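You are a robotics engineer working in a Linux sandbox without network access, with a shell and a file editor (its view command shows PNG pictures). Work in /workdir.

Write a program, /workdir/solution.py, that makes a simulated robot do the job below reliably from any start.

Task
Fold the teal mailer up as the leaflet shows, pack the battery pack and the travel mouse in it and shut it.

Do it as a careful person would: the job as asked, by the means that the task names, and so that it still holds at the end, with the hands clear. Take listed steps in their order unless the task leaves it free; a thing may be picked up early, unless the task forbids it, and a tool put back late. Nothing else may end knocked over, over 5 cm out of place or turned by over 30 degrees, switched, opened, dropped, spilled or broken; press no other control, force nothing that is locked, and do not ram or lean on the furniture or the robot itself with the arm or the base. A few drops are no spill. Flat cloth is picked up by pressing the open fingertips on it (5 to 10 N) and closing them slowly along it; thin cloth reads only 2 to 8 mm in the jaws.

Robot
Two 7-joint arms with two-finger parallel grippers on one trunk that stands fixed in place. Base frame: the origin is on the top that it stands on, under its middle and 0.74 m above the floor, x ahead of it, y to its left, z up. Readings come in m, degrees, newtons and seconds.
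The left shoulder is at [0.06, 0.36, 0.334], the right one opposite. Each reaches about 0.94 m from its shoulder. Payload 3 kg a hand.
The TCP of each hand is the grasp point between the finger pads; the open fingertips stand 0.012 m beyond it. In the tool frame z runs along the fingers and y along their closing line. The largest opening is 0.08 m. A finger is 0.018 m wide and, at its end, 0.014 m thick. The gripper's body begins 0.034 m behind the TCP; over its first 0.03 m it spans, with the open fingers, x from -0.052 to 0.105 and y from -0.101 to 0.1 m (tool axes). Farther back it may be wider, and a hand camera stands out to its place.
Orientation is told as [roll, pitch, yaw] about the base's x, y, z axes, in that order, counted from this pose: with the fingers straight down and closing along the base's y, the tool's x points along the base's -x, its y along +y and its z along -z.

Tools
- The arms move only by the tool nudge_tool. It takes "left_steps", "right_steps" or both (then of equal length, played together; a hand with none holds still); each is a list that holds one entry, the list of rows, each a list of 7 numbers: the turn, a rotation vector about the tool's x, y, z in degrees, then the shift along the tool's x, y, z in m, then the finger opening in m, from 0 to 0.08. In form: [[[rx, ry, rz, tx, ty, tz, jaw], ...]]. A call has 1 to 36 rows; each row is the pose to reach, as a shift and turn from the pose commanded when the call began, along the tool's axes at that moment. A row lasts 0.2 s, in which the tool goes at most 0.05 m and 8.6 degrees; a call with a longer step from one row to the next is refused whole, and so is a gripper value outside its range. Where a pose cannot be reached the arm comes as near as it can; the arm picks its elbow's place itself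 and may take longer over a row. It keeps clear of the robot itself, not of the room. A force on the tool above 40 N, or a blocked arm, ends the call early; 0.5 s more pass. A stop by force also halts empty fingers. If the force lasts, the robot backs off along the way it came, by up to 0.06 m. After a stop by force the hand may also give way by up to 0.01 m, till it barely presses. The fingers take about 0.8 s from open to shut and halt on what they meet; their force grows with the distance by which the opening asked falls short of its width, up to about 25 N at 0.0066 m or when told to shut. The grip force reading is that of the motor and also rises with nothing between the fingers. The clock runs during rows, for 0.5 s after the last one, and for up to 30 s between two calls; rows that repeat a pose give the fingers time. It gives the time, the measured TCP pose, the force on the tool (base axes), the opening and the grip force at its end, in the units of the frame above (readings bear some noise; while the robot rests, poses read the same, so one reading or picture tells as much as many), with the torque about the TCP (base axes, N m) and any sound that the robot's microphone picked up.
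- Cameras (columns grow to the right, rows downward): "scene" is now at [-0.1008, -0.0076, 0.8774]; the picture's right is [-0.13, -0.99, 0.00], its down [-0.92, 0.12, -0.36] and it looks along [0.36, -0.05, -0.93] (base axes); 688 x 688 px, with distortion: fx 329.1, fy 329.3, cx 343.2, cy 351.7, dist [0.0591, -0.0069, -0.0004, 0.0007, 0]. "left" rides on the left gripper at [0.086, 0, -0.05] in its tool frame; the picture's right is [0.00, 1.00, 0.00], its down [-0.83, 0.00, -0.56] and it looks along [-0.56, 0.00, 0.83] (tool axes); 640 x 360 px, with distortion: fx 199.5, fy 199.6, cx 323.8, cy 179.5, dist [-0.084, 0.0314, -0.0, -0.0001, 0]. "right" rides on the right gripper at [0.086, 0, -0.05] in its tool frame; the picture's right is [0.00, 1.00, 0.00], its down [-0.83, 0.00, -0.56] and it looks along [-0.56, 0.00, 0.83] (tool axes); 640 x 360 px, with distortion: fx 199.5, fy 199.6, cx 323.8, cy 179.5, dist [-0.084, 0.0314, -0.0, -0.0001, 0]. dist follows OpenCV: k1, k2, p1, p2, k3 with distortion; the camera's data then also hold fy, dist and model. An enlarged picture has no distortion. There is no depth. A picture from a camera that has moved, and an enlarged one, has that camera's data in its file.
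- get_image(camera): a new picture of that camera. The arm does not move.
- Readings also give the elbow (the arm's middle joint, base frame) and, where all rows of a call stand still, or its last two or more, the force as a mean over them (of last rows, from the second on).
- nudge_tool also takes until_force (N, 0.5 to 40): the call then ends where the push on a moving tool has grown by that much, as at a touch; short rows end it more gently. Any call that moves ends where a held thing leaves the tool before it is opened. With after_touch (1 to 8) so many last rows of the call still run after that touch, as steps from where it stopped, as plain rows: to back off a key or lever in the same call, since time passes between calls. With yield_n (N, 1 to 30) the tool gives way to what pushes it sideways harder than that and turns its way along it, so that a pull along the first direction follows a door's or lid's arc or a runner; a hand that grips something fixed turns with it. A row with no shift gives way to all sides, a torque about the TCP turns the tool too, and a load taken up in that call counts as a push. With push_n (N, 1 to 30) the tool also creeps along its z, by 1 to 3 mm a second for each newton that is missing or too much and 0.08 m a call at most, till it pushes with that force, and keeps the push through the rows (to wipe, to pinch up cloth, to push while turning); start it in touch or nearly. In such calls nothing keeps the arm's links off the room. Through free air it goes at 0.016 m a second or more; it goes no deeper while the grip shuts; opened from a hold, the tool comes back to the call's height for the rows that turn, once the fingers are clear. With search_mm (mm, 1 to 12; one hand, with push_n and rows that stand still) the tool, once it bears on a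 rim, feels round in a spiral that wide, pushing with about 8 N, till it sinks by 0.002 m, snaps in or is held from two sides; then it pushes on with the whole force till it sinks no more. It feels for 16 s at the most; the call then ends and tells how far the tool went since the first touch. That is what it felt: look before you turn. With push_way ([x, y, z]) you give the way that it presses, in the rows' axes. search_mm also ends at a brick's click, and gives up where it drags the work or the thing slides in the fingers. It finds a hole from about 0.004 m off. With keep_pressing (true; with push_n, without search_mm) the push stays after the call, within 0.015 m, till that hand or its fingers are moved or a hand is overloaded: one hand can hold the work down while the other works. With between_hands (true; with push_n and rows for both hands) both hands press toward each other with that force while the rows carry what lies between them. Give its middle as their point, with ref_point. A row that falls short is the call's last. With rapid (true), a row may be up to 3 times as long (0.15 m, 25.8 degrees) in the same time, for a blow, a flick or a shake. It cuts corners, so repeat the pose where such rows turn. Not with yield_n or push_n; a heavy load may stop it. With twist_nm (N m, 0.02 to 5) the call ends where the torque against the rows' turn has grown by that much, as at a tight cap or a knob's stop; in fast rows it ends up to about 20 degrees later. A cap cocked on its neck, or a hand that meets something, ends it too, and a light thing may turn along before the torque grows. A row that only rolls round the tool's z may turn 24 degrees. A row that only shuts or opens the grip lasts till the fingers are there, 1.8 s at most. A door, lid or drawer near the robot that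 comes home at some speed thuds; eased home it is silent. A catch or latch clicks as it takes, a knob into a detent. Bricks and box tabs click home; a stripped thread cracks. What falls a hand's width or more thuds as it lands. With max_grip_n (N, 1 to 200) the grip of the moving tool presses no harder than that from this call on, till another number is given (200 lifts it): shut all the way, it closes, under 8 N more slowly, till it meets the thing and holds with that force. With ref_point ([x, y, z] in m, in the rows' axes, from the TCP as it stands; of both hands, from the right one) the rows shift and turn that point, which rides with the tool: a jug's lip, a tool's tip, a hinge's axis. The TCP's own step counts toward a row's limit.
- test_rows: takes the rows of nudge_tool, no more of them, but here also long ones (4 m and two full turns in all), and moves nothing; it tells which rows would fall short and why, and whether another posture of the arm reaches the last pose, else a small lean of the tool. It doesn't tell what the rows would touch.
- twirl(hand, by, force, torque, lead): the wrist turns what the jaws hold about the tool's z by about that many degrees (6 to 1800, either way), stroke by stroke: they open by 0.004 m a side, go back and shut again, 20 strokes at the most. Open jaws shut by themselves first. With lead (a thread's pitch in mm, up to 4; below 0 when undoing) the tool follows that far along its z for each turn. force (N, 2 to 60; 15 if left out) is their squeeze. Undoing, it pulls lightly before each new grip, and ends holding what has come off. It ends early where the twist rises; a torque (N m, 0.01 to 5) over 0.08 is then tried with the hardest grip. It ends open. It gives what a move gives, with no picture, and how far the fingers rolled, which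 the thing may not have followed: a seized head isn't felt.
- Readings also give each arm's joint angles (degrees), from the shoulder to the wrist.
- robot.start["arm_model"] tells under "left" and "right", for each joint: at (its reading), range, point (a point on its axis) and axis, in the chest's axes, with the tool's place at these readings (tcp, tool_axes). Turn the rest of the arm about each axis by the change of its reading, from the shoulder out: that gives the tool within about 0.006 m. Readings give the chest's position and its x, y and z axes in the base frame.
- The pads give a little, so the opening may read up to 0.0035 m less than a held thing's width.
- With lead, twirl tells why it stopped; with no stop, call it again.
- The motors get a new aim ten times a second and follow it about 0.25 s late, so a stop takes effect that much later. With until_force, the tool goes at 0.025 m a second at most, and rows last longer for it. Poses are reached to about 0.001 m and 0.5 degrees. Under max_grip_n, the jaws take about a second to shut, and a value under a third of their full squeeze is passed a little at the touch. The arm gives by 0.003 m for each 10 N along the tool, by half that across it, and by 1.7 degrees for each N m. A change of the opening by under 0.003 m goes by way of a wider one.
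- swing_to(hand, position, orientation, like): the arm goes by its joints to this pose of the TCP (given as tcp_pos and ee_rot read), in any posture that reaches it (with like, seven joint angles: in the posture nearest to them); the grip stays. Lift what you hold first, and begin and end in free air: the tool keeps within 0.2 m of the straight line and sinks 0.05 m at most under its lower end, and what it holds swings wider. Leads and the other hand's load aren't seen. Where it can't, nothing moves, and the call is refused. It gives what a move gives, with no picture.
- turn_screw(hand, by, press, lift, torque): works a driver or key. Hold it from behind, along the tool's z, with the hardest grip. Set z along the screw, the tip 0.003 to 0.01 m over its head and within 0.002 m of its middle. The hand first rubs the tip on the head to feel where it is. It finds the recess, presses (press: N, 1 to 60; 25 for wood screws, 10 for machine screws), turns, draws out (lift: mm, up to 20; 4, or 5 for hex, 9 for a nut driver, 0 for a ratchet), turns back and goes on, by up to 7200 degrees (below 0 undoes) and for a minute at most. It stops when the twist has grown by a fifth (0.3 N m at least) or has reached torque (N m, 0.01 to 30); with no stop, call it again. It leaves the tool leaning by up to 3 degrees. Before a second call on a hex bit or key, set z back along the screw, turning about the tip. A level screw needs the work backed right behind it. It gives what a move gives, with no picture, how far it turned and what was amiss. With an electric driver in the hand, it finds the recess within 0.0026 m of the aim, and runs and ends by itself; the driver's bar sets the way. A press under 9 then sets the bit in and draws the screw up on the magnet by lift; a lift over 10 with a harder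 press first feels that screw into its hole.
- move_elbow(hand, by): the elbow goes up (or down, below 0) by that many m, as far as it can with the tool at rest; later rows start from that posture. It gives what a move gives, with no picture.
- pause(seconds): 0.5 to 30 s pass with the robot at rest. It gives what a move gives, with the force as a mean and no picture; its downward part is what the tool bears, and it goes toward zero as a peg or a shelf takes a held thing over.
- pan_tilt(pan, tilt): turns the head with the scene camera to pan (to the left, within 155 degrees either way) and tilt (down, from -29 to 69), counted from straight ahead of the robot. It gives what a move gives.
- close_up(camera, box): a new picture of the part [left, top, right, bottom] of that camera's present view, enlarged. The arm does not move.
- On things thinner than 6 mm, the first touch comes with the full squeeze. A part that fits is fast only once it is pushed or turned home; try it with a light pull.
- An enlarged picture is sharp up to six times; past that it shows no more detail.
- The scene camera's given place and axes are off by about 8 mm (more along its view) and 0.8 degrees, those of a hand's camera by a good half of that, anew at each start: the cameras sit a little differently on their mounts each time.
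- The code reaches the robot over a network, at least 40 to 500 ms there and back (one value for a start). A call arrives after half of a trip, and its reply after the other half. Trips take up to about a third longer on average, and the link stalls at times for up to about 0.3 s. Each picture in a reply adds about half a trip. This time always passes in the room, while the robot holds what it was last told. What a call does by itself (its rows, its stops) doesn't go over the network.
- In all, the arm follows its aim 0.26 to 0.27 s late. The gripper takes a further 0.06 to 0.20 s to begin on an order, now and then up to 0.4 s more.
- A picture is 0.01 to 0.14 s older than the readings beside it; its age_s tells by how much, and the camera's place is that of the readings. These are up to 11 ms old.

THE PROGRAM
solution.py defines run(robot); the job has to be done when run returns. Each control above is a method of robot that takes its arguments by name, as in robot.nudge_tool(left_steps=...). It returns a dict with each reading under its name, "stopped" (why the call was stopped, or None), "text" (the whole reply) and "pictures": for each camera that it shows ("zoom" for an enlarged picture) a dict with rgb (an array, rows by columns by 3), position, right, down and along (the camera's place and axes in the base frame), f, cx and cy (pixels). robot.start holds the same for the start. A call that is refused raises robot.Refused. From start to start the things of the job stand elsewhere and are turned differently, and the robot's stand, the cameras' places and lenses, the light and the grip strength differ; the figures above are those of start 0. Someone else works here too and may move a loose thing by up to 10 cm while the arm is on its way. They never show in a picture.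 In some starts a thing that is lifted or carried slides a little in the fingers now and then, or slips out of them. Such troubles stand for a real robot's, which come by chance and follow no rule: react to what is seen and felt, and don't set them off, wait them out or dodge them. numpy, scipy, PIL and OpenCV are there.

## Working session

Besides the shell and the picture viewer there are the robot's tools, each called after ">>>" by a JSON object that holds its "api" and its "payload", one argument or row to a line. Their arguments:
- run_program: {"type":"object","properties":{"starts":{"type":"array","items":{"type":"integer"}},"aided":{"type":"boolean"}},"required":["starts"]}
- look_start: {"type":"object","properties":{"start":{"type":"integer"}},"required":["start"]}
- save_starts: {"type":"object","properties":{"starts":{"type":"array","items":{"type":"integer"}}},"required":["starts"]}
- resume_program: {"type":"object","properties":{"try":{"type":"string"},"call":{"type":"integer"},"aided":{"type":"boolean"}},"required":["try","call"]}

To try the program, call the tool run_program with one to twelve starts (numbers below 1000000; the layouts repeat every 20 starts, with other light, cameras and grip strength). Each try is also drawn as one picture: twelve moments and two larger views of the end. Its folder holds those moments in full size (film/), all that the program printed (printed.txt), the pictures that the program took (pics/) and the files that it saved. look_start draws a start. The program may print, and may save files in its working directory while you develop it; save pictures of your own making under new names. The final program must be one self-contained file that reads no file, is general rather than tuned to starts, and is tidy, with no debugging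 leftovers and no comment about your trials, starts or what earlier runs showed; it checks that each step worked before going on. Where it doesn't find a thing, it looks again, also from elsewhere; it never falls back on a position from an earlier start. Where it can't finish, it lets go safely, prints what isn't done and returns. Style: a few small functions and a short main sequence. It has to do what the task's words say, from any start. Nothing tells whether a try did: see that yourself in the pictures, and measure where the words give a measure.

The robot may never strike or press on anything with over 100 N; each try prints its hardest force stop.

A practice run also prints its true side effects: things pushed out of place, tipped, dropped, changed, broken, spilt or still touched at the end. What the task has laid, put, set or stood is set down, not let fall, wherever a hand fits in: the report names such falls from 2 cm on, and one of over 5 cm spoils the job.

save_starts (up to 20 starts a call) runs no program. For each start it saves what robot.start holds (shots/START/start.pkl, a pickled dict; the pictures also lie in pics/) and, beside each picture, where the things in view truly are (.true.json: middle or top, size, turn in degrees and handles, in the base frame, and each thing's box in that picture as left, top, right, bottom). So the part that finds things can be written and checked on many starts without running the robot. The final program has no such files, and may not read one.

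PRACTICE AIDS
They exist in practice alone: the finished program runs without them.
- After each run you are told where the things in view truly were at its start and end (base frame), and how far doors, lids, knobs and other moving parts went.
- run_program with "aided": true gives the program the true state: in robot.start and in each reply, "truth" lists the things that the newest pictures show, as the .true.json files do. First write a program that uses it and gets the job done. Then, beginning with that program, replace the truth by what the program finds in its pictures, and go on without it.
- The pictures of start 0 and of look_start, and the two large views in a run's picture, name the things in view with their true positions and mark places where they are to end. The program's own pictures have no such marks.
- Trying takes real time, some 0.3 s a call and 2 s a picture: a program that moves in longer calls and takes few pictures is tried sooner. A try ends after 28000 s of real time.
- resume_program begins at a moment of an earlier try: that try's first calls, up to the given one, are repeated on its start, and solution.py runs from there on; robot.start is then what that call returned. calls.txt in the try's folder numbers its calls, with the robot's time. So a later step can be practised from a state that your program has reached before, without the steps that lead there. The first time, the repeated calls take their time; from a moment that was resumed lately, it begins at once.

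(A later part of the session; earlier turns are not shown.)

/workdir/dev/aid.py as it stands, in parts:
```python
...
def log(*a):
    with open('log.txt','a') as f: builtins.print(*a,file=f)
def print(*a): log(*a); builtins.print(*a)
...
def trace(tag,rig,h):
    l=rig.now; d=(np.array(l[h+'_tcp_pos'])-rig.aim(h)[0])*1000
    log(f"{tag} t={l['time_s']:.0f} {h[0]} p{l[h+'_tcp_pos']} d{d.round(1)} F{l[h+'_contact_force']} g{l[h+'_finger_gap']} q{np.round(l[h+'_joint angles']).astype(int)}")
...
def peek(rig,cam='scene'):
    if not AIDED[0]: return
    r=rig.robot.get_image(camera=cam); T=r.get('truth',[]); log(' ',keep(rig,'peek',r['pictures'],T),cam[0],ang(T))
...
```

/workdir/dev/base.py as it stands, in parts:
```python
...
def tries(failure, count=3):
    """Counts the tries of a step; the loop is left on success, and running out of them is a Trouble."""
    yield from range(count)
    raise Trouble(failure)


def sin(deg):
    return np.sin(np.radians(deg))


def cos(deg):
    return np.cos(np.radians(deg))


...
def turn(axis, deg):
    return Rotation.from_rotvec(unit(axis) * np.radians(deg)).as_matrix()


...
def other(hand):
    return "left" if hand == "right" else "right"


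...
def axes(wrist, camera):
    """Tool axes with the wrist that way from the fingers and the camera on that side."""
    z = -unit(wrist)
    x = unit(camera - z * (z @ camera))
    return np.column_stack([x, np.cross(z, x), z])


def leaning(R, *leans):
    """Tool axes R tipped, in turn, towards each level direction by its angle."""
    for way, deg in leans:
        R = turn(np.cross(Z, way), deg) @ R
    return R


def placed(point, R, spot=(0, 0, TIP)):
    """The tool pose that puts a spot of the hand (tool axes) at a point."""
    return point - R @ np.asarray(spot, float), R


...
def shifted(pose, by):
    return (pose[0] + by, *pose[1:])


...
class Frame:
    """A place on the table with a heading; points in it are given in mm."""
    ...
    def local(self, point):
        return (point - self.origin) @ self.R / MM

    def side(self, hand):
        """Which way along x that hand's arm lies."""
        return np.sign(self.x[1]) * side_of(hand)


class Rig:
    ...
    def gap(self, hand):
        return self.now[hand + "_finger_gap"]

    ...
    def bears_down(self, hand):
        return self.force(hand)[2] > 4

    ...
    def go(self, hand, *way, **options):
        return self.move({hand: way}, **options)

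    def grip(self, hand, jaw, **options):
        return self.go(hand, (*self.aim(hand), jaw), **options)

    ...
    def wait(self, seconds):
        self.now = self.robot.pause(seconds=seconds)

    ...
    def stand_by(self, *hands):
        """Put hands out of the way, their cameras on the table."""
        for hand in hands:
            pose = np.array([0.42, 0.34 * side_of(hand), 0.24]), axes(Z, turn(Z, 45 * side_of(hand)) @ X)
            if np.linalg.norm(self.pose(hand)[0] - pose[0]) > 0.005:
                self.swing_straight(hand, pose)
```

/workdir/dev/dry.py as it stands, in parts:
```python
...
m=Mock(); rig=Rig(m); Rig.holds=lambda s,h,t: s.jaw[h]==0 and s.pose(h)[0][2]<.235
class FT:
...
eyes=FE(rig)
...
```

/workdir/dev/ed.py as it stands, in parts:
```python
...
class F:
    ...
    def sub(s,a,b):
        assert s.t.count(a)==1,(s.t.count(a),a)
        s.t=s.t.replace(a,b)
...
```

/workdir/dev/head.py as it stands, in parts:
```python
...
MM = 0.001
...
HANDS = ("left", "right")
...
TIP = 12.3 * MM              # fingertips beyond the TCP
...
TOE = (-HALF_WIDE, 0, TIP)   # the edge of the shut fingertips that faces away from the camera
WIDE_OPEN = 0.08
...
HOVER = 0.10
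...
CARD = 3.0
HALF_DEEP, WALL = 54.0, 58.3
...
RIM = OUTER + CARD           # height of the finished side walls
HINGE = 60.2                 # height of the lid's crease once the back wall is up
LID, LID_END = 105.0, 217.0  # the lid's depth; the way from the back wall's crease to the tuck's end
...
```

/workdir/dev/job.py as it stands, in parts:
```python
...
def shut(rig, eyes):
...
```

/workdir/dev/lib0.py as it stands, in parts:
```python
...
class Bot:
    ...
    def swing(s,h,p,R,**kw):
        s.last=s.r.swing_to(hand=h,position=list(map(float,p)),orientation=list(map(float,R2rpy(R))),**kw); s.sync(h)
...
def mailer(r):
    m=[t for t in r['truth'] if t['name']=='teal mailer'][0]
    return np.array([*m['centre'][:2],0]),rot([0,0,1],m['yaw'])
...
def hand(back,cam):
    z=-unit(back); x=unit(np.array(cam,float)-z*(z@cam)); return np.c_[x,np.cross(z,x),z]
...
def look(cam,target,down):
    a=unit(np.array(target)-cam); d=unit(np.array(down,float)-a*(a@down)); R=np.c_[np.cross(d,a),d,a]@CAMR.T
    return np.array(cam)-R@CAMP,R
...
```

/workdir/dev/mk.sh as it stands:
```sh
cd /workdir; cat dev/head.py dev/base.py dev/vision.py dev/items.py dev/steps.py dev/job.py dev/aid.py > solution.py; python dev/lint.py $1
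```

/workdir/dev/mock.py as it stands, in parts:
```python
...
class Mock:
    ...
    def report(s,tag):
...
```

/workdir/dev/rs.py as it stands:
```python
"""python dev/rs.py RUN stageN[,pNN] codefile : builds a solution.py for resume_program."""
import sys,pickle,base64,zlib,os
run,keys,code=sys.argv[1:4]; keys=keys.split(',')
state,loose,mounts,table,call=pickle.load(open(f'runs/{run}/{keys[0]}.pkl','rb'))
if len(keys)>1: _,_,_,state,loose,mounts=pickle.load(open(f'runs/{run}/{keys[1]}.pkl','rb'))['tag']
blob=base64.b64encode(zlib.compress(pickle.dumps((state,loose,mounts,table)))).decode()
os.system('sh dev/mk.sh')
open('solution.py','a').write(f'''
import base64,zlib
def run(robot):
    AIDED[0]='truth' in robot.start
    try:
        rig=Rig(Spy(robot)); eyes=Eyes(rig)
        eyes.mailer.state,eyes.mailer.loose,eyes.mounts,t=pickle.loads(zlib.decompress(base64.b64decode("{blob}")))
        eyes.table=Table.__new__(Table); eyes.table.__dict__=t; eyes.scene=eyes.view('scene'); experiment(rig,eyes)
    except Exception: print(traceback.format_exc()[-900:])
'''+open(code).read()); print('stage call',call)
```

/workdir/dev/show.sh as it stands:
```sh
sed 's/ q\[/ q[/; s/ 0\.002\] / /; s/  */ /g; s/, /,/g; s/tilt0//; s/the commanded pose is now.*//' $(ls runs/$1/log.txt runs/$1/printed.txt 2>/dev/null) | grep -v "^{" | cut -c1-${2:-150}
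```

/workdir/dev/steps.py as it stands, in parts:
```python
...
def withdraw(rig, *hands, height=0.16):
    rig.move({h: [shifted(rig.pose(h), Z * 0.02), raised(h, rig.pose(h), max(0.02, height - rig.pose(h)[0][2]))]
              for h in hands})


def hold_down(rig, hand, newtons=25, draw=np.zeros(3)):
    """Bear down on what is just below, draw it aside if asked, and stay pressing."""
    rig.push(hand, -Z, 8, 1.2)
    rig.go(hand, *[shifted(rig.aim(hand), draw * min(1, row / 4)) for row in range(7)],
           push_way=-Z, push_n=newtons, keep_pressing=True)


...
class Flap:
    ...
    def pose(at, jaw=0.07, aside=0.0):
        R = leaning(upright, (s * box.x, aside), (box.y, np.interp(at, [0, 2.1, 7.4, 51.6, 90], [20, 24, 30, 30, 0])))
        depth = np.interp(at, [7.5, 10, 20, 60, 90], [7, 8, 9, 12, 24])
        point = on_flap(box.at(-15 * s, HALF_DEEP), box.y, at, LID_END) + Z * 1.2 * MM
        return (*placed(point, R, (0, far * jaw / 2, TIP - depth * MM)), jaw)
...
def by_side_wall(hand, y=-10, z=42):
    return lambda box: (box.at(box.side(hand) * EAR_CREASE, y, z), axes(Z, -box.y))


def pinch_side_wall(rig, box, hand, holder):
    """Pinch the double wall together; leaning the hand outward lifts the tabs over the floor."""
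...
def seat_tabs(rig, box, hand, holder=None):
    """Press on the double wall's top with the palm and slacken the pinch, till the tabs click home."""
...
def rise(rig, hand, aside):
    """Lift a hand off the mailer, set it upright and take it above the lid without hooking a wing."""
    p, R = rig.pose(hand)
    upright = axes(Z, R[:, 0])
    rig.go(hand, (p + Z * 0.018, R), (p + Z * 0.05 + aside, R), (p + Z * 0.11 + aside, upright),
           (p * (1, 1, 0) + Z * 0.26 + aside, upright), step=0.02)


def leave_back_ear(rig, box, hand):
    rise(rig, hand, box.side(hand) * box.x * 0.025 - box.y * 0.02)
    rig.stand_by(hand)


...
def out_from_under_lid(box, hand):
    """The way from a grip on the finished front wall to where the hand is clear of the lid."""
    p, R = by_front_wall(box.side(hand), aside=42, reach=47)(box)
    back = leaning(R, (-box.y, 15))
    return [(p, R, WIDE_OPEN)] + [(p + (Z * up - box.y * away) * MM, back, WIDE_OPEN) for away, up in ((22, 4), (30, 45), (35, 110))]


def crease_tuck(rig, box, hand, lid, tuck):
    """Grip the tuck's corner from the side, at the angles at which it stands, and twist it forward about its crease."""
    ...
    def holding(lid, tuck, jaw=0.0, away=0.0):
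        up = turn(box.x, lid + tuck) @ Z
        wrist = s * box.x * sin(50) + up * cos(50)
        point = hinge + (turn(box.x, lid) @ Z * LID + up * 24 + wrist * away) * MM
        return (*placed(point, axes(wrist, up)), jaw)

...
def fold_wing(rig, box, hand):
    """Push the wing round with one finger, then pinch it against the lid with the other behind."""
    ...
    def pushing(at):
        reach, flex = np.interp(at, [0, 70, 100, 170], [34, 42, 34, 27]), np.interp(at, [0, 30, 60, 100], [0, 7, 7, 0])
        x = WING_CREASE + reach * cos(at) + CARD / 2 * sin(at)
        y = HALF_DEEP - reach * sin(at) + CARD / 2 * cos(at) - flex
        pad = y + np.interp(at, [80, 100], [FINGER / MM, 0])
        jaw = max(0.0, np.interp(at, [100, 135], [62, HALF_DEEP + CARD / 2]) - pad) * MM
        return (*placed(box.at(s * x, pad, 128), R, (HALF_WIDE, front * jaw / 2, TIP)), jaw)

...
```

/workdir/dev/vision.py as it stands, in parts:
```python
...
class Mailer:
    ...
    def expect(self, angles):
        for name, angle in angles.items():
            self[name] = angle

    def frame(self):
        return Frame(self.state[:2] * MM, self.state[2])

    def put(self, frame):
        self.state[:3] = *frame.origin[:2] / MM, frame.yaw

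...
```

>>> {"api": "resume_program", "payload": {
  "try": "081_start72",
  "call": 204,
  "aided": true
}}

```text
start 72: the program ran to its end; ended at 482 s after 10 calls; force stops 0; side effects: mailer right back ear is still touched; mailer left side is still touched; mailer left inner is still touched; picture: runs/082_start72/film.png
truly, at the start (base frame, m): teal mailer middle [0.277, -0.026, 0.002], turned 120.0 degrees; battery pack middle [0.238, 0.323, 0.008], turned -106.0 degrees; teal mailer inside top [0.273, -0.028, 0.003], turned 120.0 degrees; travel mouse middle [0.305, -0.38, 0.013], turned 96.0 degrees; teal mailer left inner wall middle [0.369, -0.187, 0.002], turned to 0.0 degrees (shut 90.0, open 0.0); teal mailer left wall top middle [0.353, -0.159, 0.002], turned to 0.0 degrees (shut 90.0, open 0.0); teal mailer left front ear middle [0.403, -0.082, 0.002], turned to -0.0 degrees (shut 90.0, open 0.0); teal mailer left outer wall middle [0.337, -0.131, 0.002], turned to -0.0 degrees (shut 90.0, open 0.0); teal mailer left back ear middle [0.261, -0.163, 0.002], turned to 0.0 degrees (shut 90.0, open 0.0); teal mailer front wall middle [0.349, 0.015, 0.002], turned to 0.0 degrees (shut 90.0, open 0.0); teal mailer right front ear middle [0.293, 0.111, 0.002], turned to -0.0 degrees (shut 90.0, open 0.0); teal mailer left lid wing middle [0.183, -0.196, 0.002], turned to 0.0 degrees (shut 90.0, open 0.0); teal mailer back wall middle [0.204, -0.068, 0.002], turned to -0.0 degrees (shut 90.0, open 0.0)
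truly, at the end (base frame, m): teal mailer middle [0.373, 0.066, 0.002], turned -123.0 degrees; battery pack middle [0.238, 0.323, 0.008], turned -106.0 degrees; teal mailer inside top [0.377, 0.063, 0.003], turned -123.0 degrees; travel mouse middle [0.305, -0.38, 0.013], turned 96.0 degrees; teal mailer left inner wall middle [0.419, 0.136, 0.033], turned to 99.9 degrees (shut 90.0, open 0.0); teal mailer left outer wall middle [0.423, 0.142, 0.031], turned to 89.7 degrees (shut 90.0, open 0.0); teal mailer left front ear middle [0.395, 0.156, 0.031], turned to 89.5 degrees (shut 90.0, open 0.0); teal mailer left wall top middle [0.421, 0.139, 0.061], turned to 80.5 degrees (shut 90.0, open 0.0); teal mailer right back ear middle [0.357, -0.018, 0.029], turned to 112.2 degrees (shut 90.0, open 0.0); teal mailer right lid wing middle [0.369, -0.052, 0.113], turned to 1.2 degrees (shut 90.0, open 0.0); teal mailer right outer wall middle [0.308, -0.035, 0.002], turned to 0.7 degrees (shut 90.0, open 0.0); teal mailer right wall top middle [0.29, -0.063, 0.002], turned to -0.5 degrees (shut 90.0, open 0.0); teal mailer right front ear middle [0.298, 0.008, 0.031], turned to 86.2 degrees (shut 90.0, open 0.0); teal mailer right inner wall middle [0.272, -0.09, 0.003], turned to 0.4 degrees (shut 90.0, open 0.0); teal mailer front wall middle [0.327, 0.096, 0.031], turned to 87.2 degrees (shut 90.0, open 0.0); teal mailer left lid wing middle [0.479, 0.117, 0.113], turned to 1.1 degrees (shut 90.0, open 0.0)
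truly, parts that move: teal mailer left inner wall turns from 90 (shut) to 0 (open) degrees: 0 at the start, 0 to 108.4 on the way, 99.9 at the end; teal mailer left wall top turns from 90 (shut) to 0 (open) degrees: 0 at the start, -0.3 to 98.9 on the way, 80.5 at the end; teal mailer left front ear turns from 90 (shut) to 0 (open) degrees: -0 at the start, -27.9 to 168.5 on the way, 89.5 at the end; teal mailer left outer wall turns from 90 (shut) to 0 (open) degrees: -0 at the start, -0.2 to 90.4 on the way, 89.7 at the end; teal mailer left back ear turns from 90 (shut) to 0 (open) degrees: 0 at the start, 0 to 165.5 on the way, 89.7 at the end; teal mailer front wall turns from 90 (shut) to 0 (open) degrees: 0 at the start, 0 to 146.3 on the way, 87.2 at the end; teal mailer right front ear turns from 90 (shut) to 0 (open) degrees: -0 at the start, -27.9 to 162.9 on the way, 86.2 at the end; teal mailer left lid wing turns from 90 (shut) to 0 (open) degrees: 0 at the start, 0 to 1.3 on the way, 1.1 at the end
```

```bash
cd /workdir; sh dev/show.sh 082_start72 170
```

```text
begin t=472 l p[0.4052,0.1408,0.0411] d[0. 0. 0.] F[0.5,-1.3,1.0] g0.0241 q[ 29 17 3 153 -4 10 2]
 p01 l BW=90 FW=88 LFE=90 LIW=56 LOW=90 LWT=99 RBE=112 RFE=86 @[0.373,0.066] -123
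holder t=472 r p[0.3341,-0.0587,0.0603] d[0. 0. 0.] F[-1.0,1.2,10.1] g0.0802 q[ 63 16 -22 149 -88 6 -13]
open t=475 l p[0.406,0.1416,0.0348] d[-0.2 -1. 2.6] F[-1.1,-2.8,7.3] g0.0245 q[ 38 19 -6 152 -11 9 10]
 p02 l LIW=62 @[0.374,0.066] -123
shut t=477 l p[0.4067,0.1424,0.0352] d[ 0.5 -0.2 3. ] F[-0.8,-0.2,8.6] g0.0206 q[ 37 18 -5 152 -10 9 9]
 p03 l LIW=82 LWT=83 @[0.374,0.066] -123
lean t=480 l p[0.4092,0.1468,0.0359] d[-0. -0.4 2.1] F[-2.5,-4.4,4.9] g0.0109 q[ 10 19 19 152 5 10 -11]
 p04 l LIW=108 LWT=72 @[0.373,0.065] -123
TXT 481.9 heard: click,click
sq t=482 l p[0.4096,0.1468,0.0352] d[ 0.4 -0.4 2.2] F[-2.6,-2.0,8.8] g0.0094 q[ 28 18 3 152 -5 9 2]
 p05 l LIW=100 LWT=80 @[0.373,0.066] -123
```

```bash
cd /workdir; python - <<'E'
import sys; sys.path.insert(0,'dev'); from ed import F
with F('steps') as f:
    f.put('pinch_side_wall','''def pinch_side_wall(rig, box, hand, holder):
    """Pinch the double wall together; rocking the hand outward draws the inner wall's tabs up over the floor."""
    out = box.side(hand) * box.x
    middle, upright = by_side_wall(hand, z=35)(box)

    def pinch(jaw, lean):
        R = leaning(upright, (out, lean))
        return (*placed(middle + out * 0.005, R, (0, np.sign(R[:, 1] @ out) * max(jaw, 0.011) / 2, 0)), jaw)

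    for attempt in tries("an inner wall did not come down against its outer wall", 8):
        lean = 9 + 3 * (attempt % 3)
        for way in ([pinch(0.028, 0)] * 3, [pinch(0.02, -2), *[pinch(0.0, -2)] * 5, *[pinch(0.0, lean)] * 2]):
            if not rig.go(hand, *way, step=0.003, spin=2.5):
                rig.go(hand, *way[-2:])
            trace('jaw', rig, hand); peek(rig, hand)
            if holder and not rig.bears_down(holder):     # off its ear, the finger would only bend that
                leave_back_ear(rig, box, holder)
                holder = None
        rig.go(hand, *[pinch(0.0, 0)] * 3, spin=3)
        trace('sq', rig, hand); peek(rig, hand)
        if rig.gap(hand) < 0.0115:
            return
''')
E
cat > dev/x4.py <<'E'
def experiment(rig,eyes):
    rig.grip('left',0.034,max_grip_n=15)
    try: pinch_side_wall(rig,eyes.mailer.frame(),'left','right')
    except Trouble as e: log(e); return
    log(rig.now['left_grip_force'])
    rig.grip('left',0.0,max_grip_n=200)
    eyes.mailer.expect({"left wall top": 71, "left inner wall": 109})
    seat_tabs(rig, eyes.look(), 'left','right')
E
python dev/rs.py 081_start72 stage4,p37 dev/x4.py
```

```text
lint ok 1765 lines
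stage call 134
```

>>> {"api": "resume_program", "payload": {
  "try": "081_start72",
  "call": 204,
  "aided": true
}}

```text
start 72: the program ran to its end; ended at 510 s after 26 calls; force stops 0; side effects: mailer right back ear is still touched; mailer left roll is still touched; picture: runs/083_start72/film.png
truly, at the start (base frame, m): teal mailer middle [0.277, -0.026, 0.002], turned 120.0 degrees; battery pack middle [0.238, 0.323, 0.008], turned -106.0 degrees; teal mailer inside top [0.273, -0.028, 0.003], turned 120.0 degrees; travel mouse middle [0.305, -0.38, 0.013], turned 96.0 degrees; teal mailer left inner wall middle [0.369, -0.187, 0.002], turned to 0.0 degrees (shut 90.0, open 0.0); teal mailer left wall top middle [0.353, -0.159, 0.002], turned to 0.0 degrees (shut 90.0, open 0.0); teal mailer left front ear middle [0.403, -0.082, 0.002], turned to -0.0 degrees (shut 90.0, open 0.0); teal mailer left outer wall middle [0.337, -0.131, 0.002], turned to -0.0 degrees (shut 90.0, open 0.0); teal mailer left back ear middle [0.261, -0.163, 0.002], turned to 0.0 degrees (shut 90.0, open 0.0); teal mailer front wall middle [0.349, 0.015, 0.002], turned to 0.0 degrees (shut 90.0, open 0.0); teal mailer right front ear middle [0.293, 0.111, 0.002], turned to -0.0 degrees (shut 90.0, open 0.0); teal mailer left lid wing middle [0.183, -0.196, 0.002], turned to 0.0 degrees (shut 90.0, open 0.0); teal mailer back wall middle [0.204, -0.068, 0.002], turned to -0.0 degrees (shut 90.0, open 0.0)
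truly, at the end (base frame, m): teal mailer middle [0.376, 0.067, 0.002], turned -123.0 degrees; battery pack middle [0.238, 0.323, 0.008], turned -106.0 degrees; teal mailer inside top [0.379, 0.065, 0.003], turned -123.0 degrees; travel mouse middle [0.305, -0.38, 0.013], turned 96.0 degrees; teal mailer left inner wall middle [0.421, 0.137, 0.031], turned to 89.9 degrees (shut 90.0, open 0.0); teal mailer left outer wall middle [0.425, 0.143, 0.031], turned to 90.4 degrees (shut 90.0, open 0.0); teal mailer left front ear middle [0.397, 0.157, 0.031], turned to 90.0 degrees (shut 90.0, open 0.0); teal mailer left wall top middle [0.423, 0.14, 0.06], turned to 90.5 degrees (shut 90.0, open 0.0); teal mailer right back ear middle [0.357, -0.019, 0.029], turned to 103.3 degrees (shut 90.0, open 0.0); teal mailer right lid wing middle [0.371, -0.05, 0.113], turned to 1.1 degrees (shut 90.0, open 0.0); teal mailer right outer wall middle [0.311, -0.035, 0.002], turned to 0.5 degrees (shut 90.0, open 0.0); teal mailer right wall top middle [0.293, -0.062, 0.002], turned to -0.5 degrees (shut 90.0, open 0.0); teal mailer right front ear middle [0.301, 0.009, 0.031], turned to 86.2 degrees (shut 90.0, open 0.0); teal mailer right inner wall middle [0.276, -0.09, 0.002], turned to 0.4 degrees (shut 90.0, open 0.0); teal mailer front wall middle [0.329, 0.097, 0.031], turned to 87.0 degrees (shut 90.0, open 0.0); teal mailer back wall middle [0.421, 0.038, 0.031], turned to 91.3 degrees (shut 90.0, open 0.0)
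truly, parts that move: teal mailer left inner wall turns from 90 (shut) to 0 (open) degrees: 0 at the start, 0 to 112.1 on the way, 89.9 at the end; teal mailer left wall top turns from 90 (shut) to 0 (open) degrees: 0 at the start, 0 to 98.9 on the way, 90.5 at the end; teal mailer left front ear turns from 90 (shut) to 0 (open) degrees: -0 at the start, -0 to 90 on the way, 90 at the end; teal mailer left outer wall turns from 90 (shut) to 0 (open) degrees: -0 at the start, -0 to 90.4 on the way, 90.4 at the end; teal mailer left back ear turns from 90 (shut) to 0 (open) degrees: 0 at the start, 0 to 0 on the way, 0 at the end; teal mailer front wall turns from 90 (shut) to 0 (open) degrees: 0 at the start, 0 to 87.6 on the way, 87 at the end; teal mailer right front ear turns from 90 (shut) to 0 (open) degrees: -0 at the start, -0 to 86.3 on the way, 86.2 at the end; teal mailer left lid wing turns from 90 (shut) to 0 (open) degrees: 0 at the start, 0 to 1.1 on the way, 1.1 at the end
```

```bash
cd /workdir; sh dev/show.sh 083_start72 170
```

```text
jaw t=476 l p[0.4042,0.141,0.0345] d[-0.4 0.9 -0.5] F[-1.1,-0.9,2.0] g0.0289 q[ 29 18 3 152 -4 9 2]
 p01 l BW=90 FW=88 LFE=89 LIW=57 LOW=89 LWT=98 RBE=112 RFE=86 @[0.373,0.066] -123
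jaw t=480 l p[0.4103,0.1496,0.0362] d[1.1 2.3 0.3] F[0.8,3.2,3.3] g0.0145 q[ 6 20 22 152 8 11 -15]
 p02 l LIW=96 LWT=75 RBE=101 @[0.376,0.068] -123
sq t=482 l p[0.4092,0.1478,0.0355] d[0. 0.6 0.5] F[-0.7,0.7,6.4] g0.0146 q[ 27 18 3 152 -4 9 1]
 p03 l LIW=99 LWT=72 @[0.376,0.068] -123
jaw t=485 l p[0.4047,0.142,0.0339] d[ 0.1 1.9 -1.1] F[0.9,2.6,-0.2] g0.029 q[ 28 19 3 153 -4 9 2]
 p04 l LIW=79 LWT=76 @[0.376,0.068] -123
jaw t=489 l p[0.4092,0.1483,0.0356] d[-0.1 1. -0.5] F[0.5,3.7,-0.8] g0.0122 q[ 1 21 27 152 11 11 -18]
 p05 l LIW=112 LWT=68 RBE=106 @[0.375,0.066] -122
sq t=492 l p[0.4093,0.1483,0.0348] d[ 0.1 1.1 -0.2] F[-0.2,-0.7,3.3] g0.009 q[ 28 18 2 152 -5 9 2]
 p06 l LIW=110 LWT=70 @[0.375,0.066] -122
14.3
 p07 LOOK t=493 #18 [0.3,0.3] err[-0.4 -1.6 -0.1] | @[0.375,0.066] -122
palm t=502 l p[0.4099,0.1491,0.0307] d[0.2 0.4 0.7] F[1.6,2.5,2.2] g0.0089 q[ 28 19 2 152 -5 8 2]
 p08 l RBE=103 @[0.376,0.067] -123
TXT 505.5 heard: click,click
seat t=506 l p[0.4104,0.1486,0.0276] d[-0.4 1.1 7.5] F[-2.5,7.4,25.1] g0.0095 q[ 28 20 2 152 -5 7 2]
 p09 l LIW=90 LWT=90 @[0.376,0.067] -123
seat t=509 l p[0.4101,0.1479,0.0275] d[-0.7 0.7 7.8] F[-4.4,4.6,26.0] g0.0125 q[ 28 20 2 152 -5 7 2]
 p10 l @[0.376,0.067] -123
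```

```bash
cd /workdir; cat dev/ed.py; cp dev/steps.py dev/steps_081b.py; cp dev/job.py dev/job_081.py; python - <<'E'
import sys; sys.path.insert(0,'dev'); from ed import F
with F('steps') as f:
    f.sub('''    rig.go(hand, *[holding(-8, at) for at in np.linspace(tuck, 92, 21)], step=0.012)
    trace('twisted', rig, hand); peek(rig, hand)
    rig.go(hand, *[holding(-8, at) for at in np.linspace(85, 48, 7)])
    rig.grip(hand, 0.03)
    rig.go(hand, holding(-8, 48, 0.03, 100), step=0.016)
''','''    # The lid is leant back meanwhile, so that the tuck passes behind the other hand.
    way = [holding(np.interp(at, [20, 75], [-8, -22]), at) for at in np.linspace(tuck, 104, 22)]
    rig.go(hand, *way, step=0.012)
    trace('twisted', rig, hand); peek(rig, hand)
    rig.go(hand, *way[-2:-11:-2], holding(-7, 57), step=0.008)
    rig.grip(hand, 0.03)
    rig.go(hand, holding(-7, 57, 0.03, 100), step=0.016)
''')
    f.sub('start = shifted(pushing(0), box.y * 0.022)','start = shifted(pushing(0), box.y * 0.028)')
    f.put('shut_lid','''class Lid:
    """Where an open hand goes to work the lid, by the lid's angle from upright and the tuck's from the lid."""

    def __init__(self, box, hand):
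        self.box, self.hinge = box, box.at(-15 * box.side(hand), HALF_DEEP + 1, HINGE)
        self.upright = axes(Z, box.side(hand) * box.x)

    def on_card(self, start, angle, reach):
        return start + turn(self.box.x, angle) @ (Z * reach + self.box.y * CARD / 2) * MM

    def touching(self, point, rearward, lean, jaw):
        R = leaning(self.upright, (-self.box.y, lean))
        return (*placed(point, R, (0, np.sign(R[:, 1] @ self.box.y) * rearward, TIP)), jaw)

    def tipping(self, lid):
        return self.touching(self.on_card(self.hinge, lid, 92), WIDE_OPEN / 2, -18, WIDE_OPEN)

    def straddling(self, lid, tuck, reach=35):
        on_tuck = self.on_card(self.hinge + turn(self.box.x, lid) @ Z * LID * MM, lid + tuck, reach)
        span = self.on_card(self.hinge, lid, 57) - on_tuck
        jaw = np.linalg.norm(span)
        return self.touching(on_tuck, -jaw / 2, np.degrees(np.arcsin(span[2] / jaw)), jaw)

    def pressing(self, lid):
        return self.touching(self.on_card(self.hinge, lid, 57), 0.036, np.interp(lid, [66, 90], [14, -6]), 0.072)


def hold_from_side(rig, box, hand):
    """Bear down on a side wall with the hand nearly level, clear of the lid."""
    out = box.side(hand) * box.x
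    rest = (*placed(box.at(0, -12, RIM) + out * 88.5 * MM, axes(out * sin(75) + Z * cos(75), Z), TOE), 0.0)
    rig.swing(hand, shifted(rest, out * 0.08 + Z * 0.04))
    rig.go(hand, shifted(rest, out * 0.04 + Z * 0.015), shifted(rest, Z * 0.01), shifted(rest, Z * 0.004), step=0.01)
    hold_down(rig, hand, 18)
    trace('hold', rig, hand)


def tuck_in(rig, lid, hand, standing):
    """Tip the lid forward with one finger, fold the tuck with the other; tells whether it went behind the front wall."""
    holder = other(hand)
    tipping = [lid.tipping(at) for at in np.linspace(standing - 13, 48, 18)]
    folding = [lid.straddling(48 + (tuck - 58) / 17, tuck) for tuck in np.linspace(58, 109, 18)]
    rig.swing(hand, shifted(tipping[0], Z * HOVER))
    rig.go(hand, tipping[0], step=0.012)
    peek(rig, holder)
    for way in (tipping, folding):
        if not rig.go(hand, *way, step=0.007):
            hold_down(rig, holder, 18)
            rig.go(hand, *way[9:], step=0.007)
        trace('48' if way is tipping else '113', rig, hand); peek(rig, holder)
    for fold in (109, 116, 123):
        if not rig.bears_down(holder):
            hold_down(rig, holder, 18)
        if fold > 109:
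            rig.go(hand, lid.straddling(51, fold - 7)[:2], *[lid.straddling(51, fold)] * 3, step=0.004)
            trace('113', rig, hand); peek(rig, holder)
        way = [lid.straddling(at, np.interp(at, [67, 76], [fold, 100]), np.interp(at, [52, 67, 76], [35, 31, 22]))[:2]
               for at in np.linspace(52, 76, 16)]
        if rig.go(hand, *way, until_force=11):
            trace('76', rig, hand); peek(rig, holder)
            return rig.go(hand, *[lid.pressing(at) for at in (76, 76, 76, 78, 80)], step=0.004)
    return False


def shut_lid(rig, box, hand, standing):
    """Bring the lid down from the angle at which it stands, and keep it pressed till its creases have set."""
    lid, holder = Lid(box, hand), other(hand)
    hold_from_side(rig, box, holder)
    inside = tuck_in(rig, lid, hand, standing)
    trace('80', rig, hand); peek(rig, holder)
    rig.go(holder, *[shifted(rig.pose(holder), by) for by in (Z * 0.006, Z * 0.02 + box.side(holder) * box.x * 0.07)], step=0.01)
    if inside:
        rig.go(hand, *[lid.pressing(at) for at in np.linspace(82, 88, 4)])
        hold_down(rig, hand, 14, -box.y * 0.004)
        trace('90', rig, hand); peek(rig, holder)
        rig.wait(20)
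    rig.go(hand, (*shifted(rig.pose(hand), Z * 0.03), 0.072), step=0.004)
    peek(rig, holder)
    withdraw(rig, hand, height=0.2)


def reopen_lid(rig, box, hand):
    """Get the fingertips under a tuck that has stayed outside, and push the lid back till it stays upright."""
    R, hinge = leaning(axes(Z, -box.y), (-box.y, 30)), box.at(15 * box.side(hand), HALF_DEEP + 4, HINGE)
    way = [(*placed(hinge + turn(box.x, at) @ Z * 126 * MM, R, TOE), 0.0) for at in np.linspace(82, -6, 23)]
    before = shifted(way[0], -box.y * 0.035)
    rig.swing(hand, shifted(before, Z * HOVER))
    rig.go(hand, before, *way, step=0.012)
    trace('reopened', rig, hand); peek(rig, other(hand))
    rig.go(hand, shifted(way[-1], -box.y * 0.11), shifted(way[-1], -box.y * 0.11 + Z * 0.06), step=0.016)
    rig.stand_by(hand)
''')
with F('job') as f:
    f.sub('mailer["tuck"] = 45','mailer["tuck"] = 52')
    f.put('shut','''def shut(rig, eyes):
    mailer = eyes.mailer
    for attempt in tries("the lid did not stay shut"):
        if attempt:
            reopen_lid(rig, mailer.frame(), "right")
            mailer.expect({"lid": 10, "tuck": 45})
            eyes.look("lid", "tuck")
        shut_lid(rig, mailer.frame(), "right", mailer["lid"])
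        rig.stand_by(*HANDS)
        mailer.expect({"lid": 90, "tuck": 88})
        eyes.look("lid")
        if 84 < mailer["lid"] < 106:
            return
''')
    f.sub('''        rig.grip(hand, 0.07)
        rise(rig, hand, np.zeros(3))''','''        slack = 0.065 if 0.001 < rig.gap(hand) < 0.007 else 0.012     # a single wall needs room to spring back
        rig.grip(hand, min(rig.gap(hand) + slack, WIDE_OPEN))
        rise(rig, hand, np.zeros(3))''')
E
sh dev/mk.sh; python dev/dry.py dev/d5.py 2>&1 | tail -12; cat dev/mock.py | head -60; grep -h "^edge" runs/081_start{62,67,77}/log.txt runs/070_start{2,7,17}/log.txt
```

```text
import re
class F:
    def __init__(s,n): s.n='/workdir/dev/%s.py'%n; s.t=open(s.n).read()
    def __enter__(s): return s
    def __exit__(s,e,*a):
        if not e: open(s.n,'w').write(s.t)
    def sub(s,a,b):
        assert s.t.count(a)==1,(s.t.count(a),a)
        s.t=s.t.replace(a,b)
    def put(s,name,new):
        m=re.search(r'^def %s\(.*?(?=\n\n\n\S|\n?\Z)'%name,s.t,re.S|re.M); assert m,name
        s.t=s.t[:m.start()]+new.strip('\n')+s.t[m.end():] if new else s.t[:m.start()-3]+s.t[m.end():]
lint ok 1811 lines
  shift battery pack left 0 [0.386 0.291 0.   ]
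clearing t t  24 n11 | l err0 q4<169 q5 0..6 q6 -2..46 q7 -132..45 ey0.36 | r err0 q4<159 q5 -0..-0 q6 46..46 q7 -132..-132 ey0.36 gap1000
the front  t 140 n42 | l err0 q4<161 q5 0..45 q6 3..67 q7 -132..39 ey0.36 | r err0 q4<167 q5 -8..45 q6 -16..89 q7 -132..111 ey0.36 gap22
the ears   t 253 n83 | l err0 q4<168 q5 -45..3 q6 3..47 q7 -133..-6 ey0.40 | r err0 q4<168 q5 -45..14 q6 3..47 q7 -133..4 ey0.40 gap14
the back w t 413 n147 | l err0 q4<156 q5 -8..49 q6 8..89 q7 -124..35 ey0.36 | r err0 q4<168 q5 -86..0 q6 -2..68 q7 -133..7 ey0.45 gap6
the right  t 526 n194 | l err0 q4<169 q5 -5..29 q6 4..50 q7 -132..43 ey0.41 | r err0 q4<170 q5 -26..99 q6 5..53 q7 -132..64 ey0.47 gap8
packing th t 550 n203 | l err0 q4<171 q5 -21..5 q6 -1..46 q7 -132..68 ey0.36 gap170
  shift travel mouse right 24 [ 0.364 -0.225  0.   ]
packing th t 592 n221 | r err0 q4<171 q5 -37..14 q6 -1..46 q7 -132..52 ey0.43 gap173
the left w t 635 n235 | l err0 q4<159 q5 0..104 q6 46..66 q7 -132..27 ey0.36 | r err0 q4<163 q5 -74..-0 q6 8..46 q7 -132..33 ey0.36 gap73
the tuck a t 696 n256 | l err0 q4<163 q5 -74..0 q6 8..46 q7 -132..33 ey0.36 | r err0 q4<173 q5 -0..163 q6 32..76 q7 -132..62 ey0.40 gap23
shutting t t 765 n275 | l err0 q4<161 q5 0..107 q6 46..78 q7 -132..7 ey0.36 | r err0 q4<159 q5 -36..19 q6 12..69 q7 -132..-1 ey0.36 gap41
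"""Kinematic dry run: follows the rows with IK, no physics."""
import sys,pickle,numpy as np
sys.path.insert(0,'/workdir/dev')
from kin import *
D=np.diag([-1.,1,-1])
class Mock:
    class Refused(Exception): pass
    def __init__(s):
        s.q={'left':np.array([1.7,-9.6,17.4,137.3,3.6,51.9,16.6]),'right':np.array([.4,-7.6,.9,130.5,.1,57.1,1.3])}
        s.T={h:fk(h,s.q[h])[:2] for h in s.q}; s.jaw={h:.08 for h in s.q}; s.t=0; s.log=[]; s.n=0; s.start=dict(s.reply(),arm_model=AM,**{'chest position':CH}); s.frames=[]
    def reply(s):
        r={'stopped':None,'text':'','time_s':s.t,'pictures':{}}
        for h in s.q:
            p,R=s.T[h]; r[h+'_tcp_pos']=p.round(4).tolist(); r[h+'_ee_rot']=Rot.from_matrix(R@D).as_euler('xyz',degrees=True).tolist()
            r[h+'_contact_force']=np.random.randn(3)*0 if not getattr(s,'paused',0)%2==0 else -s.T[h][1][:,0]*-5; r[h+'_finger_gap']=s.jaw[h]; r[h+'_joint angles']=s.q[h].tolist(); r[h+'_grip_force']=0
        return r
    def to(s,h,p,R,q0=None):
        q0=s.q[h] if q0 is None else q0; home=np.array(q0,float)
        q,e=ik(h,p,R,q0,it=80,pull=.03,home=home); s.q[h]=q; s.T[h]=(p,R); s.log.append((h,q,e,fk(h,q)[2][3]))
    def nudge_tool(s,left_steps=None,right_steps=None,**k):
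        T0=dict(s.T); n=len((left_steps or right_steps)[0]); s.n+=1
        for i in range(n):
            for h,st in(('left',left_steps),('right',right_steps)):
                if st:
                    r=st[0][i];p,R=T0[h]; s.to(h,p+R@r[3:6],R@rv(np.radians(r[:3]))); s.jaw[h]=r[6]
            s.frames.append((dict(s.T),dict(s.jaw),dict(s.q)))
        s.t+=n*.2+.7; return s.reply()
    def swing_to(s,hand,position,orientation,like):
        s.to(hand,np.array(position),Rot.from_euler('xyz',orientation,degrees=True).as_matrix()@D,like); s.t+=3; s.n+=1
        s.frames.append((dict(s.T),dict(s.jaw),dict(s.q))); return s.reply()
    def pause(s,seconds): s.paused=getattr(s,'paused',0)+(seconds<2); s.t+=seconds; s.n+=1; return s.reply()
    def report(s,tag):
        out=f'{tag:10s} t{s.t:4.0f} n{s.n}'
        for h in s.q:
            L=[l for l in s.log if l[0]==h]
            if not L: continue
            Q=np.array([l[1] for l in L]); E=np.array([l[3] for l in L])
            out+=f" | {h[0]} err{max(l[2] for l in L)*1e3:.0f} q4<{Q[:,3].max():.0f} q5 {Q[:,4].min():.0f}..{Q[:,4].max():.0f} q6 {Q[:,5].min():.0f}..{Q[:,5].max():.0f} q7 {Q[:,6].min():.0f}..{Q[:,6].max():.0f} ey{np.abs(E[:,1]).max():.2f}"
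        out+=f' gap{min([hand_gap(f) for f in s.frames[::2]]+[1])*1e3:.0f}'
        print(out); s.log=[]; s.frames=[]
# hand as a point cloud (tool axes, mm above the tips)
def box_pts(x0,x1,y0,y1,z0,z1,n=12):
    g=[np.linspace(a,b,max(2,int((b-a)/n)+1)) for a,b in((x0,x1),(y0,y1),(z0,z1))]
    P=np.stack(np.meshgrid(*g),-1).reshape(-1,3); return P[(np.isin(P[:,0],(x0,x1)))|(np.isin(P[:,1],(y0,y1)))|(np.isin(P[:,2],(z0,z1)))]
def cyl(r,z0,z1): return np.array([[r*np.cos(a),r*np.sin(a),z] for a in np.arange(0,6.28,.3) for z in np.arange(z0,z1+1,15)])
BODY=np.vstack([box_pts(-23,23,-100,100,46,120),box_pts(-52,-30,-17,17,54,95),box_pts(73,105,-13,13,56,90),np.linspace([28,0,103],[80,0,78],6),cyl(44,115,250)])
def cloud(T,jaw):
    j=jaw*500; P=np.vstack([BODY]+[box_pts(-9,9,*sorted((s*j,s*(j+14.5))),0,16,7) for s in(1,-1)]+[box_pts(-9,9,*sorted((s*(j+8),s*(j+27))),30,46,7) for s in(1,-1)])
    return T[0]+(P*[1,1,-1]+[0,0,12.3])@T[1].T*1e-3
from scipy.spatial import cKDTree
def hand_gap(f):
    T,j,q=f
    if np.linalg.norm(T['left'][0]-T['right'][0])>.4: return 1
    return cKDTree(cloud(T['left'],j['left'])).query(cloud(T['right'],j['right']))[0].min()
edge 0.476 [335.4 -28.9 127. ]
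edge 0.472 [273.    8.4 102.5]
edge 0.472 [305.9 -86.8 103.3]
edge 0.476 [335.7 -29.  127. ]
edge 0.472 [272.7   8.3 102.4]
edge 0.472 [304.3 -87.4 103.4]
```

```bash
cd /workdir; cat > dev/d9.py <<'E'
from mock import hand_gap
for x in (.356,.40):
    eyes.table=FT(x+.072); box=Frame((x,0),-90); eyes.mailer.put(box); rig.stand_by(*HANDS); m.report('sb')
    rig.swing('left',out_from_under_lid(box,'left')[0]); m.log=[]
    crease_tuck(rig,box,'right',0,3)
    for l in m.log[::3]: print(l[1].round().astype(int),round(l[2]*1e3,1),end=' ')
    print(); m.report('tuck')
    fold_wing(rig,box,'right'); m.report('wing'); rig.stand_by(*HANDS); m.report('sb')
    reopen_lid(rig,box,'right')
    for l in m.log[::5]: print(l[1].round().astype(int),round(l[2]*1e3,1),end=' ')
    print(); m.report('reopen')
    shut_lid(rig,box,'right',0); m.report('shut')
L=Lid(box,'right')
for n,p in [('tip-13',L.tipping(-13)),('tip48',L.tipping(48)),('s58',L.straddling(48,58)),('s109',L.straddling(51,109)),('s76',L.straddling(76,100,22)),('p76',L.pressing(76))]:
    tips=[box.local(p[0]+p[1]@[0,s*p[2]/2,TIP])[1:].round(1) for s in(1,-1)]; print(n,tips,round(p[2]*1e3,1))
E
python dev/dry.py dev/d9.py
```

```text
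sb         t   6 n2 | l err0 q4<159 q5 0..0 q6 46..46 q7 -132..-132 ey0.36 | r err0 q4<159 q5 -0..-0 q6 46..46 q7 -132..-132 ey0.36 gap1000
[ 27 -22  -8 158  70  46  55] 0.0 [ 30 -16  -6 157  77  43  51] 0.0 [ 33 -10  -4 154  85  40  46] 0.0 [ 35  -4  -2 151  92  38  41] 0.0 [ 33   0  -4 146  83  44  52] 0.0 [ 36  -3  -2 150  98  36  32] 0.0 [ 37  -3  -1 151 114  32  11] 0.0 [ 36  -2   0 151 129  33 -10] 0.0 [ 36  -1   0 153 142  37 -30] 0.0 [ 35   0  -1 155 151  45 -47] 0.0 [ 35   3  -1 159 159  59 -66] 0.0 [ 35   9  -2 161 163  76 -81] 0.0 [ 35   3  -1 159 159  59 -66] 0.0 [ 35   0  -1 155 152  45 -48] 0.0 [ 36  -2   0 154 145  38 -35] 0.0 [ 36  -4   1 157 152  41 -44] 0.0 [ 36 -13   0 164 148  40 -41] 0.0 [ 35 -24  -2 171 142  36 -36] 0.0 
tuck       t  27 n10 | r err0 q4<173 q5 70..163 q6 32..76 q7 -81..55 ey0.41 gap23
wing       t  51 n16 | r err0 q4<156 q5 78..104 q6 55..66 q7 19..27 ey0.36 gap73
sb         t  57 n18 | l err0 q4<159 q5 0..0 q6 46..46 q7 -132..-132 ey0.36 | r err0 q4<159 q5 -0..-0 q6 46..46 q7 -132..-132 ey0.36 gap1000
[ 59 -13   9 160 -54  32 114] 0.0 [-13 -15  81 160 -51  17 118] 0.0 [-39 -27 107 159 -45   4 117] 0.0 [-38 -22 100 158 -47   7 112] 0.0 [-24 -16  82 157 -49  14 106] 0.0 [-16 -13  70 155 -46  16  98] 0.0 [-21  -9  70 151 -49  18  95] 0.0 [-28  -5  75 148 -54  20  97] 0.0 [ -3 -18  61 158 -33  18  90] 0.0 [ 19 -27  44 159 -18  27  77] 0.0 
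reopen     t  73 n22 | r err0 q4<160 q5 -63..-0 q6 2..46 q7 -132..118 ey0.36 gap183
shut       t 136 n39 | l err0 q4<161 q5 91..107 q6 76..78 q7 3..7 ey0.34 | r err0 q4<147 q5 -35..19 q6 12..69 q7 -56..-2 ey0.31 gap41
sb         t 142 n41 | l err0 q4<159 q5 0..0 q6 46..46 q7 -132..-132 ey0.36 | r err0 q4<159 q5 -0..-0 q6 46..46 q7 -132..-132 ey0.36 gap223
[ 24 -14  -7 151  69  49  54] 0.0 [ 26  -9  -5 149  75  46  51] 0.0 [ 29  -4  -3 147  82  43  47] 0.0 [ 31   2  -1 144  88  41  43] 0.0 [ 29   6  -3 139  80  47  54] 0.0 [ 31   3  -1 143  94  38  34] 0.0 [ 32   2   0 145 108  34  14] 0.0 [ 33   3   0 145 123  33  -7] 0.0 [ 33   4  -1 146 136  37 -27] 0.0 [ 33   5  -1 148 146  44 -44] 0.0 [ 33   8  -2 152 155  57 -63] 0.0 [ 33  13  -3 155 159  73 -79] 0.0 [ 33   8  -2 152 155  57 -63] 0.0 [ 33   5  -1 149 147  45 -45] 0.0 [ 33   3   0 148 140  38 -32] 0.0 [ 33   1   0 151 146  41 -41] 0.0 [ 32  -7  -1 158 142  40 -38] 0.0 [ 31 -17  -3 164 136  39 -34] 0.0 
tuck       t 162 n49 | r err0 q4<166 q5 69..159 q6 33..73 q7 -79..54 ey0.38 gap23
wing       t 186 n55 | r err0 q4<149 q5 77..99 q6 55..67 q7 22..29 ey0.35 gap73
sb         t 192 n57 | l err0 q4<159 q5 0..0 q6 46..46 q7 -132..-132 ey0.36 | r err0 q4<159 q5 -0..-0 q6 46..46 q7 -132..-132 ey0.36 gap1000
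[ 58 -10   2 157 -59  30 112] 0.0 [-31 -13  91 157 -59  15 118] 0.0 [-51 -28 111 155 -51   1 117] 0.0 [-52 -22 107 154 -53   5 112] 0.0 [-45 -13  96 153 -56  14 107] 0.0 [-38  -6  86 149 -57  19 102] 0.0 [-54  -7  98 146 -51  18  92] 0.0 [-63 -10 105 144 -45  15  86] 0.0 [-14 -11  64 153 -46  18  94] 0.0 [ 11 -22  45 155 -23  25  75] 0.0 
reopen     t 209 n61 | r err0 q4<159 q5 -65..-0 q6 -0..46 q7 -132..118 ey0.36 gap171
shut       t 272 n78 | l err0 q4<154 q5 90..104 q6 75..78 q7 7..10 ey0.34 | r err0 q4<144 q5 -28..17 q6 12..71 q7 -58..-12 ey0.29 gap41
tip-13 [array([  1.1, 174.2]), array([ 77.2, 149.5])] 80.0
tip48 [array([-88.5, 147.6]), array([-12.4, 122.9])] 80.0
s58 [array([-57.1, 122.3]), array([13.6, 99.5])] 74.3
s109 [array([-40. ,  93.9]), array([11.6, 97.2])] 51.7
s76 [array([-49.9,  63.8]), array([ 0.1, 75.4])] 51.3
p76 [array([-71.6,  68.3]), array([ 0.1, 75.4])] 72.0
```

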